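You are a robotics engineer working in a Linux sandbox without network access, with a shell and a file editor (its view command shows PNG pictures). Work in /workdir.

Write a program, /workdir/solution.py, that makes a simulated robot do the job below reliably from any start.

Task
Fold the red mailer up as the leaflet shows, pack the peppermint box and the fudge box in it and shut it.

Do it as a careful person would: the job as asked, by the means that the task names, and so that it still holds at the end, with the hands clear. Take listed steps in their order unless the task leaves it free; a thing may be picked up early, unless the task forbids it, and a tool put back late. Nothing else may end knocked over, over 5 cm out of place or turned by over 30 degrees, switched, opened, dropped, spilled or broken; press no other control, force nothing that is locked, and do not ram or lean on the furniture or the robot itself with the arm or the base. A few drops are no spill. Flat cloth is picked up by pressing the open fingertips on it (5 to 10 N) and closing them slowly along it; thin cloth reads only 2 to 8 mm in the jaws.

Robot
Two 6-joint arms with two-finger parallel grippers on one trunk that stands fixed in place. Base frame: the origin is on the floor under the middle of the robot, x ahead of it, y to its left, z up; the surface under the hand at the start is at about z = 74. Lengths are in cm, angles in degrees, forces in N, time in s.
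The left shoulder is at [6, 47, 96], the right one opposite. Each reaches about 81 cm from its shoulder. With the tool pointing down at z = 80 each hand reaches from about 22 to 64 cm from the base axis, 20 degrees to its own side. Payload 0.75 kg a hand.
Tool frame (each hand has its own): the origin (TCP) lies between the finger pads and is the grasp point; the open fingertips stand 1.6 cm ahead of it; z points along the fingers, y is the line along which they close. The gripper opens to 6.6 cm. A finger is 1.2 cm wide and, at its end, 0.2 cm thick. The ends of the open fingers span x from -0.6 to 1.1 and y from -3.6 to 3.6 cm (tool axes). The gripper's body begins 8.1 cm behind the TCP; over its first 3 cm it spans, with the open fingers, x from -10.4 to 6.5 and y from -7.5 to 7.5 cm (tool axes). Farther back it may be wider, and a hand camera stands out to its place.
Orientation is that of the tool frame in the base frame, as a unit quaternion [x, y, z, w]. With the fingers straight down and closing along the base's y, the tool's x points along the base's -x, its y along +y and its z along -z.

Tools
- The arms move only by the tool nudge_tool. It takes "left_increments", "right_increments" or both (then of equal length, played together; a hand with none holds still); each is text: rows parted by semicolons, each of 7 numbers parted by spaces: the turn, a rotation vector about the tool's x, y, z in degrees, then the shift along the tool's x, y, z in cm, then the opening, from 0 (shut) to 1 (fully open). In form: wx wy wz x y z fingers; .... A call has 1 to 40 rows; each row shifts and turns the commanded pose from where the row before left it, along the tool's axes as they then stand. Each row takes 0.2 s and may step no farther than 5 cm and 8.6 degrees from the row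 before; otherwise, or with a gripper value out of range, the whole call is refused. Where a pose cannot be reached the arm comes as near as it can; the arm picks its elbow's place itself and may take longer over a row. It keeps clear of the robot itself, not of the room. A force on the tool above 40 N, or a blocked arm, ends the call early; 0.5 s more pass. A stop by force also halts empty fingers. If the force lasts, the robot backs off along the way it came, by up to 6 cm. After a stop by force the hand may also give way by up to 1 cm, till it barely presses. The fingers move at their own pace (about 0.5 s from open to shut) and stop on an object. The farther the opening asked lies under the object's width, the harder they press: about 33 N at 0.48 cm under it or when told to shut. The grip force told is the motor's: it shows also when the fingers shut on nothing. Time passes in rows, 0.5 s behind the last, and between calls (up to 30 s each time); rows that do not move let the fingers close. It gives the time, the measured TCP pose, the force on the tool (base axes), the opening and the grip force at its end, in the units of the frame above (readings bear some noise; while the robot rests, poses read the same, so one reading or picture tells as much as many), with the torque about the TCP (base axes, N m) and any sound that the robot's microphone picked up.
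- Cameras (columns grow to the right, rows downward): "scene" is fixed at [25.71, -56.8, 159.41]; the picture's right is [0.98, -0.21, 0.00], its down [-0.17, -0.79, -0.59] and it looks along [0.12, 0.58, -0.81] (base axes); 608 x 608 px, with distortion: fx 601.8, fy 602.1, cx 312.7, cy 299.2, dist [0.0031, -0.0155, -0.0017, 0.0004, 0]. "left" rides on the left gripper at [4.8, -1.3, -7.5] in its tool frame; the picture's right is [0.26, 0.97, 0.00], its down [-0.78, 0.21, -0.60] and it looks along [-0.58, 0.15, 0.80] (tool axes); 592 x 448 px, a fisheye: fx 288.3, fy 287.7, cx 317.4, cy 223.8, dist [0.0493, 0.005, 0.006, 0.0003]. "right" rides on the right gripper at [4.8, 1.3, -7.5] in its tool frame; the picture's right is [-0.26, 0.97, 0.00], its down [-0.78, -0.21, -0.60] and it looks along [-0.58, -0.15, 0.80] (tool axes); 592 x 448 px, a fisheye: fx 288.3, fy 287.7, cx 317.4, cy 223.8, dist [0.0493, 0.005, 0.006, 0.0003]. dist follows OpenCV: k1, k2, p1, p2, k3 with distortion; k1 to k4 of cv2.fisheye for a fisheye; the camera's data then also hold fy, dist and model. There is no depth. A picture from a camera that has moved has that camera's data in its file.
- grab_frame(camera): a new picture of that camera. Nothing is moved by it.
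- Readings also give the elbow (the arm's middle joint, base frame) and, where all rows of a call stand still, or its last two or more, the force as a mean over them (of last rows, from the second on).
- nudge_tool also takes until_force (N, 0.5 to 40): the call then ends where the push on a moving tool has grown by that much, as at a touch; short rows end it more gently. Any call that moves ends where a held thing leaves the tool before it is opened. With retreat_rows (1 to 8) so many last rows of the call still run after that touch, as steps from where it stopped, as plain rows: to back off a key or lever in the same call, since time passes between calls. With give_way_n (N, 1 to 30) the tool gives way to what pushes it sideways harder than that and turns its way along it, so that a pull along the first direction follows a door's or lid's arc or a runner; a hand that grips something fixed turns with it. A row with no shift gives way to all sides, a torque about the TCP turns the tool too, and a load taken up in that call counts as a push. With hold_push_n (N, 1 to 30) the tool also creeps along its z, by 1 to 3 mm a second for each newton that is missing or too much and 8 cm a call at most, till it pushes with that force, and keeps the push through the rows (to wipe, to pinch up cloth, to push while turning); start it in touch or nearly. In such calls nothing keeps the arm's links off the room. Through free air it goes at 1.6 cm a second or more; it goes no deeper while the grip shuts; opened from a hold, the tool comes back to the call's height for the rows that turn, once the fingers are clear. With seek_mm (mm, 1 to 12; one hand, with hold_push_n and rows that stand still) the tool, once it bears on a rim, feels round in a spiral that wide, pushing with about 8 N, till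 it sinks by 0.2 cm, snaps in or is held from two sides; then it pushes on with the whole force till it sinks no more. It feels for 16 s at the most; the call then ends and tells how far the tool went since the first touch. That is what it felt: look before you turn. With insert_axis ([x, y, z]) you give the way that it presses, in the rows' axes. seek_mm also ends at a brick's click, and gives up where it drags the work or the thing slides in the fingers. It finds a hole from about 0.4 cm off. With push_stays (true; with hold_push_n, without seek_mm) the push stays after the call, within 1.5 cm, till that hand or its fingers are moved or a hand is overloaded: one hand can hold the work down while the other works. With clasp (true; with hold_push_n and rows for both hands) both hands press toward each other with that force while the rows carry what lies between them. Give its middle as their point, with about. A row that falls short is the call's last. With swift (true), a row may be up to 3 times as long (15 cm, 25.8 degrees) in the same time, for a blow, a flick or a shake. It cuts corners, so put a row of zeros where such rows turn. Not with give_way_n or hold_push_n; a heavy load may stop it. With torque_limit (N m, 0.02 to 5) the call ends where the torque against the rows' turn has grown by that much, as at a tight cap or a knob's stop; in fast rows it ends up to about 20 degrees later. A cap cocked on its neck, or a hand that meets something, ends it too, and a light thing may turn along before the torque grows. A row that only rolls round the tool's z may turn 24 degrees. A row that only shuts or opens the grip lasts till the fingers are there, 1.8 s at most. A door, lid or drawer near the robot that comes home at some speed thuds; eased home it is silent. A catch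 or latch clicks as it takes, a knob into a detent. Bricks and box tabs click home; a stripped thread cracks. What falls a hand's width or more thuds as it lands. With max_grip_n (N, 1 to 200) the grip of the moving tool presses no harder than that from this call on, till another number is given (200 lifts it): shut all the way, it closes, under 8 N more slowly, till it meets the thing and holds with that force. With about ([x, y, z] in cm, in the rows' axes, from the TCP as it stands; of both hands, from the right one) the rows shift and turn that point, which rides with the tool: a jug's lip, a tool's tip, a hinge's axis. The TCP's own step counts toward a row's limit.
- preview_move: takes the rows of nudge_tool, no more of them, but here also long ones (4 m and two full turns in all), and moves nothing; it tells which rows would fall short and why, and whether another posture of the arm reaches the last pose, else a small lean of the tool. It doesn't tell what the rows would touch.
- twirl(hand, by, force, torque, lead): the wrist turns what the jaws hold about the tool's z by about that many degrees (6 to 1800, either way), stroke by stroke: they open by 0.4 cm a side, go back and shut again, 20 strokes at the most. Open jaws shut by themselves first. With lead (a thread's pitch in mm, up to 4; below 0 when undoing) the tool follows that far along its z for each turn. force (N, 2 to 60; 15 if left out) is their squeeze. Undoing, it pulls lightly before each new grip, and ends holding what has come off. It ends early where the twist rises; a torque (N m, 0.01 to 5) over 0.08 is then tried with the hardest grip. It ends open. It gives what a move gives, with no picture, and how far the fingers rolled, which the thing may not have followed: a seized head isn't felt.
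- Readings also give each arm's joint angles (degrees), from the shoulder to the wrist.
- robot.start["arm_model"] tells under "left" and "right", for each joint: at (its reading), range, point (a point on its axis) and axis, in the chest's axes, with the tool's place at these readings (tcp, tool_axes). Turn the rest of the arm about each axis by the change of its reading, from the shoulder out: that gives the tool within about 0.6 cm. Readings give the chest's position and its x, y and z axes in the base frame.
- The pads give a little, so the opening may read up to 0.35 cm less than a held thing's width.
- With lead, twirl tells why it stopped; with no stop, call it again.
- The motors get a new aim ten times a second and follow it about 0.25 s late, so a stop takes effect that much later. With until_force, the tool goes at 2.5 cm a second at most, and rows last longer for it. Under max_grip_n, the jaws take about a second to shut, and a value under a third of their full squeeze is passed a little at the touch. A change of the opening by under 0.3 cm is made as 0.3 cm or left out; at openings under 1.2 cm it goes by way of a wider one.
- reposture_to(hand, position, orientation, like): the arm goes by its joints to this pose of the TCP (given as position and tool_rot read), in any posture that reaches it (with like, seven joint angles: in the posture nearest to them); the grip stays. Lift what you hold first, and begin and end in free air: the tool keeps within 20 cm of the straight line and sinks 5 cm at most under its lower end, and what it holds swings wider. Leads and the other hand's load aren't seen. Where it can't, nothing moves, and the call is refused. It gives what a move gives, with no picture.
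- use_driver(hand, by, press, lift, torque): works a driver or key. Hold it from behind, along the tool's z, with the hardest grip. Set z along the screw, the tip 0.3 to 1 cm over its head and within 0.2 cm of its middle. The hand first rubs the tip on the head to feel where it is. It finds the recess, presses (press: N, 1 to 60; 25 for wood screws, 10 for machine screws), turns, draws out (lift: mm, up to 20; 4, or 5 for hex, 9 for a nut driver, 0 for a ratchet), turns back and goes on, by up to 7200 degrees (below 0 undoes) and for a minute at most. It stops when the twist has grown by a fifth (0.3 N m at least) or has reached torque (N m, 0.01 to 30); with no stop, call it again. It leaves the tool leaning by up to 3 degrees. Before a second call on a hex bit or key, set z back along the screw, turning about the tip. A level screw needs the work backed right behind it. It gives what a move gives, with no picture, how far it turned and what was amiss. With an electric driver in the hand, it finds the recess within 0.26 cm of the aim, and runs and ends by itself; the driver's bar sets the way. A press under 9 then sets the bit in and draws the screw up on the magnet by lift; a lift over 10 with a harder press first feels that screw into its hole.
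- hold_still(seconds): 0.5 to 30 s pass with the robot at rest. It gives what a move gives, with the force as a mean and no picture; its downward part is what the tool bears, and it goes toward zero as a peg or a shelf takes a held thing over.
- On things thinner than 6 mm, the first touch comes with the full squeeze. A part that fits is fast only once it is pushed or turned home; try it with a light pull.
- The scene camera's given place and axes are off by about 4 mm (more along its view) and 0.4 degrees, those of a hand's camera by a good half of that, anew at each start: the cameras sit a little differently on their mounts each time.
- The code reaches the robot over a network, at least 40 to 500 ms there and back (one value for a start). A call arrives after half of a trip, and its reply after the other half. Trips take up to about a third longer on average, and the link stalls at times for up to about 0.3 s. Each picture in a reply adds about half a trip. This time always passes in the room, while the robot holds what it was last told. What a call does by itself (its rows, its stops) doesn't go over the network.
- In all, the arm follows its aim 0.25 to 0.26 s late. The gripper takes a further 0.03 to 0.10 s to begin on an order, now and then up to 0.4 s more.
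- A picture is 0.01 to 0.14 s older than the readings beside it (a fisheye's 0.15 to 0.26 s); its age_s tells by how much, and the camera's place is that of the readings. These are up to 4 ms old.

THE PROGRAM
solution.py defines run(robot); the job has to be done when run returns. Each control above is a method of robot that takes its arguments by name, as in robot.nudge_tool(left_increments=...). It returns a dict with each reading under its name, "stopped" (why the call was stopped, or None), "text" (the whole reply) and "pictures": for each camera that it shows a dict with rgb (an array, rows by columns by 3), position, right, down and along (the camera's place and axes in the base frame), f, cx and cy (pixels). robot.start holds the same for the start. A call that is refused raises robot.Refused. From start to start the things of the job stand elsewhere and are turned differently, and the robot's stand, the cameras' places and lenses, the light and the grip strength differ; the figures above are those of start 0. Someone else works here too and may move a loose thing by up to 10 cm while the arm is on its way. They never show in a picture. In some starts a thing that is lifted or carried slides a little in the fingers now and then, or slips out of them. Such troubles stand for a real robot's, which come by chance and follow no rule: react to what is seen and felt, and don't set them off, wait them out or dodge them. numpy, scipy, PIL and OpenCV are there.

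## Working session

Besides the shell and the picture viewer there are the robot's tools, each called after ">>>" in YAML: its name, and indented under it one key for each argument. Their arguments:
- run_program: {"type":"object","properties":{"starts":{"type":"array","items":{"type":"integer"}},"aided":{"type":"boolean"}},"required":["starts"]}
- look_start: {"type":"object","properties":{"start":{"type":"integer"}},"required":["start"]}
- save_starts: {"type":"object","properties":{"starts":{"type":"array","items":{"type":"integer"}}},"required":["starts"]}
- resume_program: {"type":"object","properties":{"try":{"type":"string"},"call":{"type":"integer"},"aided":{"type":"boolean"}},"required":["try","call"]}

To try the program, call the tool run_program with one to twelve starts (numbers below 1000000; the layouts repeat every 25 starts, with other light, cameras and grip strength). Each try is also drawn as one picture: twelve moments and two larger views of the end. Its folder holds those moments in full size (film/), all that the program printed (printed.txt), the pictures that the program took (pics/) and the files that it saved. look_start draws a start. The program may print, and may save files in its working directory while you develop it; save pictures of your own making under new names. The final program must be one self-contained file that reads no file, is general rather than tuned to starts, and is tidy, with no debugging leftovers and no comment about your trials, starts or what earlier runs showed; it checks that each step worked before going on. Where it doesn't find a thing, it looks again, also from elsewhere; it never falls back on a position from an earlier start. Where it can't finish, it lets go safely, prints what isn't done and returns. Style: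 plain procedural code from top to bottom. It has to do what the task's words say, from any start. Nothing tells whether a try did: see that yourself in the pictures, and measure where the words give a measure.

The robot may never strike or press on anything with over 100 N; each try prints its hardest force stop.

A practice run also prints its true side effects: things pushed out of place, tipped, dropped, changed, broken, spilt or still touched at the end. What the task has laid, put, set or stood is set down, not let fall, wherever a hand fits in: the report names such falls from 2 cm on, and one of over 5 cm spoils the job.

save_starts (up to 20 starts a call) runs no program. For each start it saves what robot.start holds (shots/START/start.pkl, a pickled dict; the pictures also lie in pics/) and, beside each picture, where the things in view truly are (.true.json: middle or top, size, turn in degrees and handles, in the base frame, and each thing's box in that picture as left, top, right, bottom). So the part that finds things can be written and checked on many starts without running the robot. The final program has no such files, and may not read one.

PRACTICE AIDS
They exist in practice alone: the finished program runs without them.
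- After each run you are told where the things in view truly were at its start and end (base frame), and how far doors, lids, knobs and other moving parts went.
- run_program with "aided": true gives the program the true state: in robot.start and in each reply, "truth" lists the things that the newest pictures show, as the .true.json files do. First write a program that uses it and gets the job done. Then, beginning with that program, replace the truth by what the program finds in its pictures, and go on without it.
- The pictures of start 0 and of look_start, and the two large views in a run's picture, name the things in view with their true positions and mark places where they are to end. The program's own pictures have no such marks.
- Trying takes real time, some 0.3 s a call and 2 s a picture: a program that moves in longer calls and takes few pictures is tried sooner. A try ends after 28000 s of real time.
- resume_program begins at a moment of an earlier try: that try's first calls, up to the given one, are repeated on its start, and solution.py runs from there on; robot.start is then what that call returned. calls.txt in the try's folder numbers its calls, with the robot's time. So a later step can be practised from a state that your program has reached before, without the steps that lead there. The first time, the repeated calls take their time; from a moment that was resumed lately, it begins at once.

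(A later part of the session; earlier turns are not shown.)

```bash
cd /workdir; ls; wc -l src/*
```

```text
exp.py
exp2.py
exp_062.py
exp_main.py
exp_s1.py
exp_s2.py
fake.py
final.py
final_067.py
final_075.py
fits.pkl
kin.py
lg.sh
mk.sh
off.py
old
pics
poses.pkl
rect.py
runs
shots
sm.sh
solution.py
src
src_062
src_070
src_072
start0
strip.py
t.png
t.py
t1.py
t2.py
t_b.py
t_c.py
t_fit.py
t_lay.py
t_p.py
t_p2.py
t_r.py
t_shut.py
t_v.py
vis.py
   97 src/a_kin.py
  198 src/b_move.py
  315 src/c_see.py
   79 src/d_survey.py
   98 src/dev.py
  129 src/e_hold.py
  253 src/e_sweets.py
  428 src/f_fold.py
  175 src/g_shut.py
   40 src/h_run.py
 1812 total
```

```bash
cd /workdir; cat src/f_fold.py
```

```text
# ---------------------------------------------------------------- the back ears
FLAT_PLACE = A([31.2, -4, -2 * RAD])


def lift_ear(hand):
    """Bends a flat back ear up: one fingertip, set on the table, closes onto the cut edge and carries it up."""
    outward, R = A([0., SIDE[hand], 0]), leaning(hand, 7)
    outside = stance((8.3, SIDE[hand] * 15.5, 0), R, 1, SIDE[hand])
    move(hand, shifted(outside, 8 * UP), shifted(outside, 1.5 * UP))
    settle(hand, tries=1)
    move(hand, shifted(outside, 0.6 * UP), step=0.3)
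    move(hand, shifted(outside, -0.2 * UP), step=0.1)
    set_grip(hand, 0, squeeze=15)
    state('closed', [hand])
    start, opening = where(hand)[0], max(width(hand) / (2 * JAW) - 0.2, 0.1)
    S['arm'][hand]['opening'] = opening
    ways = [np.cos(a) * outward + np.sin(a) * UP for a in np.linspace(4, 48, 12) * RAD]
    move(hand, *[(start + 5.38 * (way - outward), R, opening, -8 * way) for way in ways], step=0.16, squeeze=7)
    state('arc', [hand])
    set_grip(hand, 1)
    move(hand, shifted(aimed(hand), 2.7 * outward), step=1)


def lay_ear_over(hand):
    """Goes under a lifted back ear and lays it right over, so that it springs back to upright."""
    s, ear = SIDE[hand], hand + ' back ear'

    def at(angle, reach=3.9):
        point = on_panel(ear, (8.3, s * (EAR + reach), 0), **{ear: angle})
        return stance(point, leaning(hand, np.interp(angle, [50, 130], [45, 25])), 0.6, s)
    hold_down(other(hand), 8.3, -s * 3, 22)
    if S['fold'][ear] < 15:
        lift_ear(hand)
    move(hand, at(22, 8), at(7, 7))
    move(hand, at(9, 5), at(18, 4.2), *map(at, np.linspace(30, 174, 17)), step=0.6)
    state('pushed')
    wait(3)
    move(hand, *map(at, np.linspace(174, 75, 10)), step=0.8)
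    move(hand, drawn_back(aimed(hand), 9))
    lift_off(other(hand), by=12)


def fold_back_ear(hand):
    ear = hand + ' back ear'
    for attempt in range(5):
        drag_to(FLAT_PLACE, 2.5)
        if not tried(lay_ear_over, hand):
            withdraw(*HANDS)
        locate(HANDS, OVER_BLANK, (), angles_of(ear, 0, 10, 20, 35, 55, 100))
        if S['fold'][ear] == 100:
            return
        note('RETRY', ear, S['fold'][ear])
    raise Trouble('the %s does not fold' % ear)


def lay_out():
    """Slides the blank to where both hands can work on it."""
    locate(HANDS, OVER_BLANK)
    drag_to(FLAT_PLACE, 1)


# ---------------------------------------------------------------- the front wall
def ear_grip(hand, angle, lag, shallow=0):
    """The stance that pinches a folded back ear with the back wall at an angle; the hand leans by that less lag."""
    ear = hand + ' back ear'
    point = on_panel(ear, (8.7, SIDE[hand] * (EAR + 2.7), CARD / 2), back=angle, floor=0, **{ear: 90})
    return drawn_back(stance(point, ry((lag - angle) * RAD) @ leaning(hand, 0)), shallow)


def swing_back_wall(hand, start, end, *grip):
    move(hand, *[ear_grip(hand, angle, *grip) for angle in np.linspace(start, end, 19)], step=0.5)


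def front_grip(hand, tip, angle, height=3.75):
    """The stance that pinches the front wall from its top edge, with the floor tipped up by some angle."""
    s = SIDE[hand]
    R = tool([np.cos(4 * RAD), -s * np.sin(4 * RAD), 0], [0, 0, s])
    return riding('front', stance((-FLOOR - height, s * 1.4, CARD / 2), R), floor=tip, front=angle)


def front_approach(hand, tip, short, opening):
    """The hand short of the tipped, unfolded front wall, steep enough to clear the robot's platform."""
    point = on_panel('front', (-9.4 - short, SIDE[hand] * 1.4, CARD / 2), floor=tip, front=0)
    return stance(point, front_grip(hand, 63, 0)[1], opening)


def tip_up(hand):
    """Creases the back wall by its ear, then lays it down again, which tips floor and front wall off the table."""
    helper, start = other(hand), S['fold']['back']
    hold_down(helper, -4.5, SIDE[helper] * 3, 30)
    move(hand, drawn_back(ear_grip(hand, start, 30), 7, 0.8))
    if not pinch(hand, ear_grip(hand, start, 30), 1):
        return False
    swing_back_wall(hand, start, 85, 30)
    state('raised')
    wait(15)
    swing_back_wall(hand, 85, 46, 30)
    lift_off(helper, by=12)
    move(helper, front_approach(helper, 42, 7, 1))
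    swing_back_wall(hand, 46, -2, 30)
    return pinches(hand, 1)


def take_front_wall(hand):
    for attempt in range(3):
        scan(look(hand), [{'floor': tip, 'back': tip} for tip in range(26, 58)])
        tip = S['fold']['floor']
        state('tipped %d' % tip)
        move(hand, front_approach(hand, tip, 4, 0.75), front_approach(hand, tip, 0, 0.75), step=1.2)
        set_grip(hand, 0)
        state('pinched')
        if pinches(hand, 1):
            return True
        note('RETRY front pinch')
        set_grip(hand, 0.75)
        move(hand, front_approach(hand, 42, 7, 1), step=1.2)
    return False


def overfold_front_wall(hand):
    """Bends the front wall far over, so that it stays nearly upright, and holds the mailer by it."""
    helper, s, tip = other(hand), SIDE[hand], S['fold']['floor']
    set_grip(helper, 0.8)
    move(helper, shifted(aimed(helper), 6 * UP), shifted(aimed(helper), [0, -s * 16, 9]))
    settle(helper)

    def carry(keys, height, press):
        steps = [key for a, b in zip(keys, keys[1:]) for key in np.linspace(a, b, 6)[1:]]
        move(hand, *[shifted(carried(front_grip(hand, *key[:2], height), key[2:]), 0, -press * UP) for key in steps],
             step=0.6)
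        place_mailer(*keys[-1][2:])
        state('carried')
        if not pinches(hand, 1):
            raise Trouble('the front wall slipped out of the fingers')
    near, there = (30.5, s * 5, s * 8 * RAD), (36, s * 2, s * 10 * RAD)
    carry([(tip - 4, 67 - tip, *mailer_place()), (25, 58, 32, *near[1:]), (8, 84, *near), (3, 90, *near)], 3.75, 0)
    set_down(hand, 5)
    height = where(hand)[0][2] - CARD / 2
    carry([(0, 93, *near), (0, 125, *near), (0, 148, *near)], height, 3)
    for _ in range(2):
        tried(set_down, hand, 7)
        wait(30)
        state('held')
    carry([(0, 148, *near), (2, 105, *near), (2, 100, *there), (0, 88, *there)], height, 0)
    S['fold'].update(floor=0, front=88, back=18)
    grip = shifted(aimed(hand), 0, -3 * UP)
    leaned = [pivoted(grip, drawn_back(grip, 0.8)[0], rx(-s * lean * RAD)) for lean in (0, 26, 23)]
    move(hand, *leaned, squeeze=8)
    move(hand, leaned[-1], squeeze=200)
    set_down(hand, 3)


def fold_front_wall():
    for attempt in range(3):
        if tried(tip_up, 'right') and tried(take_front_wall, 'left'):
            return overfold_front_wall('left')
        note('RETRY tip up')
        withdraw(*HANDS)
        S['fold']['floor'] = 0
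        locate(HANDS, OVER_BLANK, (), angles_of('back', *range(0, 50, 4)))
        drag_to(FLAT_PLACE, 2.5)
    raise Trouble('the front wall cannot be taken')


# ---------------------------------------------------------------- the front ears and the back wall
BACK_UPRIGHT = 88


def sweep_and_clamp(hand, path, point):
    """One finger of the open gripper sweeps a tab round; closing then clamps it against its wall, at a point."""
    move(hand, path[0], step=1.2)
    move(hand, *path[1:], step=0.6)
    state('swept')
    move(hand, stance(point, path[0][1]), step=0.4, squeeze=10)
    set_grip(hand, 0)
    state('clamped')
    return pinches(hand, 2)


def ear_sweep(hand):
    return [stance((u, SIDE[hand] * v, 3), leaning(hand, 30, 0, 90), 0.85, -SIDE[hand])
            for u, v in ((-8.6, 12.6), (-6.3, 12.6), (-3.6, 12.2), (-2, 10.2), (-1.9, 8), (-2.6, 6.5))]


def clamp_front_ear(hand):
    s = SIDE[hand]
    for attempt in range(3):
        move(hand, shifted(ear_sweep(hand)[0], [3, s * 4, 10], opening=1))
        check(hand, ('front', 'back'))
        move(hand, shifted(ear_sweep(hand)[0], [0, s * 2, 4]))
        if tried(sweep_and_clamp, hand, ear_sweep(hand), (-5.45, s * 6.5, 3)):
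            S['fold'][hand + ' front ear'] = 172
            return
        note('RETRY front ear')
        withdraw(hand)
    raise Trouble('the %s front ear does not fold' % hand)


def leave_front_ear(hand):
    move(hand, *ear_sweep(hand)[:2:-1], step=0.6)
    move(hand, shifted(aimed(hand), [0, SIDE[hand] * 5, 10], opening=1))
    S['fold'][hand + ' front ear'] = 100


def raise_back_wall(hand):
    """Turns the back wall upright by its ear, with the hand's camera clear of the front wall.

    A wall that lies too low for such a grip is first bent up and let go, so that it comes to rest higher."""
    def grip(lean):
        return min(S['fold']['back'] + lean, 57), 0.7
    for attempt in range(6):
        move(hand, drawn_back(ear_grip(hand, S['fold']['back'], *grip(15)), 7.3, 1))
        check(hand, ('back', hand + ' back ear'), angles_of('back', *range(8, 90, 6)))
        back = S['fold']['back']
        if tried(pinch, hand, ear_grip(hand, back, *grip(26)), 1):
            if back > 29 - 3 * attempt:
                swing_back_wall(hand, back, BACK_UPRIGHT, *grip(26))
                move(hand, shifted(aimed(hand), -0.2 * UP), step=0.1)
                S['fold'].update({'back': BACK_UPRIGHT, hand + ' back ear': 90})
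                state('back upright')
                return
            swing_back_wall(hand, back, back + 60, *grip(26))
            state('back bent')
            wait(15)
            swing_back_wall(hand, back + 60, 35, *grip(26))
            S['fold']['back'] = 32
        back_off(hand, 8)
    raise Trouble('the %s back ear cannot be taken' % hand)


def stand_back_wall(hand):
    """Folds the far front ear in, and raises the back wall while that ear is held."""
    helper = other(hand)
    clamp_front_ear(helper)
    back_off(hand, 7)
    raise_back_wall(hand)
    leave_front_ear(helper)
    check(helper, ('front', 'back', helper + ' front ear', helper + ' back ear'), angles_of('back', *range(46, 100, 6)))
    keep_back_wall(hand)


def fit_back_wall(views):
    """Takes on the back wall's angle that most edges agree with: upright, if that does about as well."""
    place, fits = mailer_place(), []
    for angle in range(BACK_UPRIGHT, 39, -12):
        place_mailer(*place)
        S['fold']['back'] = angle
        count = fit_mailer(views, ('back',)).sum() + 10 * (angle == BACK_UPRIGHT)
        fits.append((count, S['fold']['back'], *mailer_place()))
    _, S['fold']['back'], *place = max(fits)
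    place_mailer(*place)


def keep_back_wall(hand):
    """Keeps the held back wall just short of upright, clear of the side wall's top, as the other hand sees it."""
    for attempt in range(3):
        fit_back_wall(look(other(hand)))
        belief('back seen')
        miss = BACK_UPRIGHT - S['fold']['back']
        if pinches(hand, 1) and 22 < np.arcsin(aimed(hand)[1][0, 2]) / RAD + miss < 41:
            if abs(miss) > 2:
                move(hand, pivoted(aimed(hand), A([FLOOR, 0, CARD / 2]), ry(-miss * RAD)), step=0.2)
            S['fold']['back'] = BACK_UPRIGHT
            return
        note('RETRY back wall', miss)
        back_off(hand, 8)
        S['fold']['back'] = 40
        raise_back_wall(hand)
    raise Trouble('the back wall does not stand')


# ---------------------------------------------------------------- the side walls
# Angles of the outer wall, the top strip and the inner wall in the shapes that a side wall rests in.
FLAT, LIFTED, STANDING, HALF_ROLLED, CLOSED = (0, 0, 0), (22, 2, 1), (48, 5, 3), (52, 36, 72), (90, 88, 92)
# Angles of the inner wall as it is rolled down, and how far from its crease the finger is then.
ROLL = (30, 5.1), (48, 5.4), (62, 5.5)


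def side_creases(hand, shape):
    return {hand + ' ' + name: angle for name, angle in zip(('outer', 'top', 'inner'), shape)}


def on_side(hand, shape, u, reach):
    """A point on the outer face of an inner wall."""
    return on_panel(hand + ' inner', (u, SIDE[hand] * (16.8 + reach), 0), **side_creases(hand, shape))


def start_side(hand):
    """Goes under a side wall while the other hand tips the mailer, and bends it up until it stays standing."""
    s, helper = SIDE[hand], other(hand)

    def at(outer, bend, lean):
        R = ry(-np.interp(outer, [35, 88], [0, 22]) * RAD) @ leaning(hand, lean)
        return stance(on_side(hand, (outer, bend, bend), -2, 4.4), R, 0.6, s)
    under, grip = stance([-2, s * 22, 0.6], leaning(hand, 45), 0.6, s), aimed(helper)
    path = [at(*key) for key in ((8, 4, 45), (20, 5, 45), (35, 7, 45), (55, 8, 40), (75, 9, 30), (88, 14, 20))]
    move(hand, shifted(under, [0, s * 4, 7]), shifted(under, [0, s * 3.5, 0.5]))
    move(helper, shifted(pivoted(grip, A([0, -s * SIDE_WALL, 0]), rx(s * 5 * RAD)), 0.2 * UP), step=0.3)
    try:
        settle(hand, tries=1)
        move(hand, shifted(under, [0, s * 2, 0]), under, path[0], step=0.6)
        state('under')
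    finally:
        move(helper, grip, step=0.3)
    move(hand, *path[1:], step=0.6)
    state('pushed')
    wait(3)
    move(hand, *path[:1:-1], step=1)
    move(hand, shifted(aimed(hand), [0, s * 4, 7]))


def rolling(hand, shape, reach=4.8, backed=False):
    """The stance with the inner finger on the inner wall, and the outer one wide open or backing the outer wall."""
    point = on_side(hand, shape, 0, reach)
    opening = (SIDE_WALL + 0.5 - abs(point[1])) / (2 * JAW) if backed else 1
    return stance(point, wall_grip(hand, 0, 0, 14)[1], opening, SIDE[hand])


def roll_side(hand):
    """Pushes a standing side wall upright and rolls its inner wall over the ears."""
    first = shifted(rolling(hand, (42, 3, 3)), [0, SIDE[hand] * 2.5, 0])
    move(hand, shifted(first, 7 * UP), first)
    settle(hand, tries=2)
    shapes = (60, 7, 7), (75, 9, 9), (88, 15, 12), (89, 45, 12), (88, 70, 12), (88, 95, 12)
    move(hand, *[rolling(hand, shape) for shape in shapes], step=0.6)
    move(hand, *[rolling(hand, (88, 95, inner), reach) for inner, reach in ROLL], step=0.6)
    close_side(hand)


def roll_side_again(hand):
    """Pushes a half rolled side wall upright with the outer finger, so that the inner one comes onto it."""
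    s = SIDE[hand]
    outside, inside = (ry(-14 * RAD) @ leaning(hand, 24, 0, roll) for roll in (218, 204))
    move(hand, stance((0, s * 19, 12), outside, 1, -s), stance((0, s * 18, 4.5), outside, 1, -s))
    settle(hand, tries=1)
    move(hand, stance((0, s * 10.3, 5.2), inside, 0.9, -s), step=0.5)
    state('upright')
    move(hand, *[rolling(hand, (88, 95, inner), reach, True) for inner, reach in ((12, 4.6), *ROLL)], step=0.25)
    close_side(hand)


def close_side(hand):
    """Draws the inner wall's foot across the floor, pinches the double wall and strokes its tabs into their slots."""
    s, R = SIDE[hand], wall_grip(hand, 0, 0, 14)[1]
    state('rolled')
    for v, opening in ((7.4, 0.6), (7.72, 0.4), (8.04, 0.3), (8.36, 0.2), (8.54, 0.2)):
        move(hand, stance((0, s * v, 1.2), R, min(opening, aimed(hand)[2]), s), step=0.25, squeeze=200)
    state('drawn')
    move(hand, stance((0, s * EAR, 1.2), R), step=0.25, squeeze=10)
    wait(1)
    state('pinched g%.0f' % S['reading'][hand + '_grip_force'])
    for force in (12, 17, 22, 24):
        if S['clicks'] or where(hand)[0][2] < 0.6:
            break
        move(hand, pressing(hand, force), step=0.05, squeeze=10)
        wait(0.5)
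        state('stroked %d' % S['clicks'])
    move(hand, pressing(hand, 0))
    v = where(hand)[0][1]
    set_grip(hand, 0.5)
    move(hand, stance((0.3, v, 9), R, 0.5), step=1)
    state('released')


def press_side(hand):
    """Presses on the top of a closed side wall, which takes its tabs home."""
    top = stance((-1, SIDE[hand] * 9.3, 6.7), ry(-22 * RAD) @ leaning(hand, 0, 0, 90))
    move(hand, shifted(top, 2.5 * UP))
    settle(hand, tries=2)
    move(hand, shifted(top, 0.8 * UP), step=0.6)
    move(hand, shifted(top, -0.1 * UP), step=0.15)
    for force in (10, 18, 24):
        move(hand, pressing(hand, force), step=0.05)
        state('pressed %d' % S['clicks'])
    wait(2)
    lift_off(hand)


def fold_side(hand, keep_hold):
    """Folds a side wall, step by step as it is seen to stand, until its tabs have clicked and are pressed home."""
    steps = {FLAT: start_side, LIFTED: start_side, STANDING: roll_side, HALF_ROLLED: roll_side_again,
             CLOSED: press_side}
    S['clicks'], presses, clicked = 0, 0, False
    for attempt in range(10):
        move(hand, shifted(aimed(hand), max(13 - aimed(hand)[0][2], 0) * UP, opening=1), viewing(hand, *OVER_CORNER))
        check(hand, (), [side_creases(hand, shape) for shape in steps])
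        shape = tuple(S['fold'][name] for name in side_creases(hand, FLAT))
        state('seen %s' % (shape,))
        if shape == CLOSED and (clicked and presses or presses == 3):
            S['fold'].update({hand + ' front ear': 90, hand + ' back ear': 90})
            return
        if shape != CLOSED:
            keep_hold(other(hand))
        clicked = S['clicks'] > 0
        if not tried(steps[shape], hand):
            withdraw(hand)
        presses = presses + 1 if shape == CLOSED else 0
    raise Trouble('the %s side wall does not lock' % hand)


def keep_side_wall(hand):
    if not pinches(hand, 2):
        note('RETRY side hold')
        withdraw(hand)
        locate([hand], OVER_CORNER)
        take_wall(hand, 0, 3, 14)


def hand_over(hand):
    """Takes the mailer by the finished side wall, turns it for the other hand, and has that fold its front ear."""
    helper = other(hand)
    take_wall(hand, 0, 3, 14)
    back_off(helper, 7)
    move(helper, shifted(aimed(helper), [0, SIDE[helper] * 6, 6]))
    carry_to(hand, A([38, SIDE[hand] * 2, SIDE[hand] * 9 * RAD]))
    keep_side_wall(hand)
    S['fold'][helper + ' back ear'] = 95
    clamp_front_ear(helper)
    wait(3)
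    leave_front_ear(helper)


def set_out_for_packing(hand):
    carry_to(hand, PACKING_PLACE)
    back_off(hand, 9)
    stand_by(*HANDS)
```

```bash
cd /workdir; cat src/dev.py; cat mk.sh; cat exp_s1.py; cat strip.py; cat sm.sh
```

```text
import os, pickle, glob, time
SH={'red mailer front wall':'F','red mailer back wall':'B','red mailer lid':'L','red mailer tuck flap':'T'}
for s_,a_ in(('left','l'),('right','r')):
    for n_,b_ in (('front ear','fe'),('back ear','be'),('outer wall','o'),('wall top','t'),('inner wall','i'),('lid wing','w')): SH[f'red mailer {s_} {n_}']=a_+b_
np.set_printoptions(precision=2,suppress=True,linewidth=200)
def note(*a):
    with open('log.txt','a') as f: print(*a,file=f)
def note_heard(reply):
    if reply.get('heard'): note('HEARD',S['robot'].n,reply['heard'])
def state(tag,hands=HANDS,grab=True):
    s=''
    if grab: heed(S['robot'].grab_frame(camera='scene'))
    for t in sorted(S['reading'].get('truth',[]),key=lambda t:SH.get(t['name'],'')):
        if t['name']=='red mailer':
            p=S['axes'].T@(A(t['centre'])-S['origin']); s=f"M({p[0]:.1f},{p[1]:.1f},{p[2]:.1f},y{t['yaw']+90-mailer_place()[2]/RAD:.0f},t{t['tilt']:.0f}) "+s
        elif t['name'].endswith(' box') and S.get('boxes',1):
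            p=S['axes'].T@(A(t['centre'])-S['origin'])
            if S.get('boxes',1)==1: s+=f"{t['name'][0]}({t['centre'][0]},{t['centre'][1]},{p[2]:.1f},y{t['yaw']:.0f},t{t['tilt']:.0f}) "
            else: s+=f"{t['name'][0]}({p[0]:.1f},{p[1]:.1f},{p[2]:.1f},y{t['yaw']-mailer_place()[2]/RAD:.0f},t{t['tilt']:.0f}) "
        elif t['name'] in SH and abs(t['now'])>0.9 and not (S.get('quiet') and SH[t['name']][-1] in 'eoti'): s+=f"{SH[t['name']]}={t['now']:.0f} "
    for h in hands:
        p=where(h)[0]; e=p-aimed(h)[0]; f=S['axes'].T@A(S['reading'][h+'_wrist_force'])
        s+=f"|{h[0]} {p[0]:.1f},{p[1]:.1f},{p[2]:.1f} e{e[0]:.1f},{e[1]:.1f},{e[2]:.1f} f{np.linalg.norm(f):.0f} "
        if S['arm'][h]['opening']<0.05 and S['reading'][h+'_width']>0.05 or abs(S['arm'][h]['opening']*6.6-S['reading'][h+'_width'])>.2: s+=f"w{S['reading'][h+'_width']:.2f} "
    note(tag,s)
class Counter:
    def __init__(self,robot,n): self.r=robot; self.n=n; self.start=robot.start; self.Refused=robot.Refused
    def __getattr__(self,k):
        def f(**kw):
            self.n+=1; return getattr(self.r,k)(**kw)
        return f
NAMES='survey sweets layout ear1 ear2 front back side1 ear4 side2 setout pack1 pack2 flap wings shut'.split()
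def run(robot):
    first=0
    if robot.start['clock']>0:
        t0=robot.start['clock']; me=os.getcwd().split('_')[-1]; best=None
        for f in sorted(glob.glob('/workdir/runs/*_%s/ck_*.pkl'%me))[::-1]:
            dt=abs(float(f.split('ck_')[1][:-4])-t0)
            if dt>4: continue
            c=pickle.load(open(f,'rb')); dp=sum(np.linalg.norm(A(c['S']['reading'][h+'_position'])-robot.start[h+'_position']) for h in HANDS)
            if dp<2 and (best is None or dp+0.2*dt<best[0]-1e-6): best=(dp+0.2*dt,f,c)
        if best is None: raise SystemExit('no checkpoint')
        d=best[2]; note('from',best[1][14:],'%.2f'%best[0]); d['S']['reading'].update({k:v for k,v in robot.start.items() if k!='pictures'})
        S.update(d['S']); S['robot']=Counter(robot,d['n']); S['bad']=0; first=NAMES.index(d['name'])+1
    else: set_up(Counter(robot,0))
    for name,(_,step,*args) in list(zip(NAMES,STEPS))[first:]:
        S['boxes']={'sweets':1,'pack1':2,'pack2':2,'shut':2}.get(name,0); S['quiet']=NAMES.index(name)>10
        try: step(*args)
        except Trouble as e:
            note('TROUBLE',name,e); state('at trouble'); let_go(); return
        look('scene'); wait(0.5); S['reading'].pop('pictures',None)
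        pickle.dump(dict(S={k:v for k,v in S.items() if k!='robot'},n=S['robot'].n,name=name),open('ck_%.1f.pkl'%S['reading']['clock'],'wb'))
        state('== %s done, call %d, t=%.0f'%(name,S['robot'].n,S['reading']['clock']),grab=False)
        bad=judge(name)
        if bad:
            note('BAD',name,bad); S['bad']=S.get('bad',0)+1
            if S['bad']>=3: return
        if name==STOP: return
    stand_by(*HANDS)
STOP=None
WANT={'ear1':dict(lbe=(84,110)),'ear2':dict(rbe=(84,110)),'front':dict(F=(82,96)),'back':dict(B=(85,90.5),rfe=(84,112)),
 'side1':dict(rt=(76,99),ri=(80,104)),'ear4':dict(lfe=(84,112),lbe=(84,112)),'side2':dict(lt=(76,99),li=(80,104)),
 'flap':dict(T=(58,80),F=(87,92)),'wings':dict(lw=(90,106),rw=(90,106)),'shut':dict(L=(86,94),T=(84,96))}
def judge(name):
    T={SH.get(t['name'],t['name']):t.get('now',t) for t in S['reading'].get('truth',[])}; out=''
    for k,(a,b) in WANT.get(name,{}).items():
        if k in T and not a<=T[k]<=b: out+=f'{k}={T[k]:.0f} '
    if 'red mailer' in T and name not in('sweets','setout'):
        t=T['red mailer']; p=S['axes'].T@(A(t['centre'])-S['origin']); y=t['yaw']+90-mailer_place()[2]/RAD
        if np.hypot(*p[:2])>1.8 or abs(y)>6 or t['tilt']>6: out+='M(%.1f,%.1f,y%.0f,t%.0f) '%(*p[:2],y,t['tilt'])
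    return out

MY={'front':'F','back':'B','lid':'L','flap':'T'}
for s_,a_ in(('left','l'),('right','r')):
    for n_,b_ in (('front ear','fe'),('back ear','be'),('outer','o'),('top','t'),('inner','i'),('wing','w')): MY[f'{s_} {n_}']=a_+b_
def belief(tag):
    tf=true_fold(); m=[t for t in S['reading'].get('truth',[]) if t['name']=='red mailer']
    e=''
    if m: p=S['axes'].T@(A(m[0]['centre'])-S['origin']); e='M(%.1f,%.1f,y%.0f)'%(*p[:2],m[0]['yaw']+90-mailer_place()[2]/RAD)
    note(tag,np.round(mailer_place()/[1,1,RAD],1),e,' '.join(f'{MY[k]}={v:.0f}/{tf.get(k,np.nan):.0f}' for k,v in S['fold'].items() if k in MY and (k in('front','back','lid','flap') and abs(v)>0.9 or abs(v-tf.get(k,v))>12)))
def true_fold():
    inv={v:k for k,v in MY.items()}
    return {inv[SH[t['name']]]:t['now'] for t in S['reading'].get('truth',[]) if t['name'] in SH}
def overlay(view,name=None):
    im=np.ascontiguousarray(view['rgb'][...,::-1]); p,R=camera_at_mailer(view)
    for q in pixels(view,(rim_points(S['fold'])[0]-p)@R):
        if np.all(np.abs(q)<2000): cv2.circle(im,(int(round(q[0])),int(round(q[1]))),0,(0,255,255),-1)
    for q in (view['edges'][1] if 'edges' in view else []): cv2.circle(im,(int(round(q[0])),int(round(q[1]))),1,(255,80,0),-1)
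    if name: cv2.imwrite(name,im)
    return im
def keep(tag,views):
    pickle.dump(dict(S={k:v for k,v in S.items() if k!='robot'},views=[{k:v for k,v in w.items() if k not in('red','light','votes')} for w in views]),open('v_%s_%.0f.pkl'%(tag.replace(' ','_'),S['reading']['clock']),'wb'))
STD=set(['heard','clock','stopped','text','pictures','truth','chest position','chest axes'])
def note_call(reply,rows):
    odd={k:v for k,v in reply.items() if k not in STD and not any(k.startswith(h+'_') or k.startswith(h+' joints allow') for h in HANDS)}
    with open('calls_log.txt','a') as f:
        print(S['robot'].n,'%.0f'%reply['clock'],{h[0]:len(r) for h,r in rows.items()},*[np.round((joints_for(h,*S['arm'][h]['sent'])-read_joints(h))/RAD,1) for h in HANDS],odd or '',file=f)
    if odd: note('ODD',S['robot'].n,odd)
#!/bin/bash
cd /workdir; cat src/[a-z]_*.py src/dev.py $1 > solution.py; python3 -c "import solution"
STOP='side1'
_fold_side=fold_side
"""src/[a-z]_*.py -> final.py without debug lines"""
import glob,re,ast,sys
out=[]
for f in sorted(glob.glob('/workdir/src/[a-z]_*.py')):
    for l in open(f).read().split('\n')[:-1]:
        if re.match(r'\s*(state|note|belief|keep|note_call|note_heard)\(',l): continue
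        out.append(l)
s='\n'.join(out).rstrip('\n')+'\n'
ast.parse(s)
for i,l in enumerate(s.split('\n')):
    if len(l)>120: print('long',i+1,l)
    if re.search(r'\b(state|note|belief|keep)\(',l): print('debug',i+1,l)
open('/workdir/final.py','w').write(s); print(len(out),'lines')
#!/bin/bash
# summary of the last run: per start the last stage and anything flagged
cd /workdir; n=${1:-$(ls runs | tail -1 | cut -c1-3)}; for d in runs/${n}_*; do echo "# ${d#runs/} $(grep '^==' $d/log.txt | tail -1 | cut -d' ' -f2,5,6) $(tail -1 $d/printed.txt | cut -c1-120)"; grep -E '^(BAD|TROUBLE|ODD|RETRY)' $d/log.txt | sed -E "s/; the commanded pose is now the measured one//; s/the held thing left the tool/LEFT/; s/the force on the tool passed its limit at/FORCE/" | cut -c1-130 | head -${2:-8}; done
```

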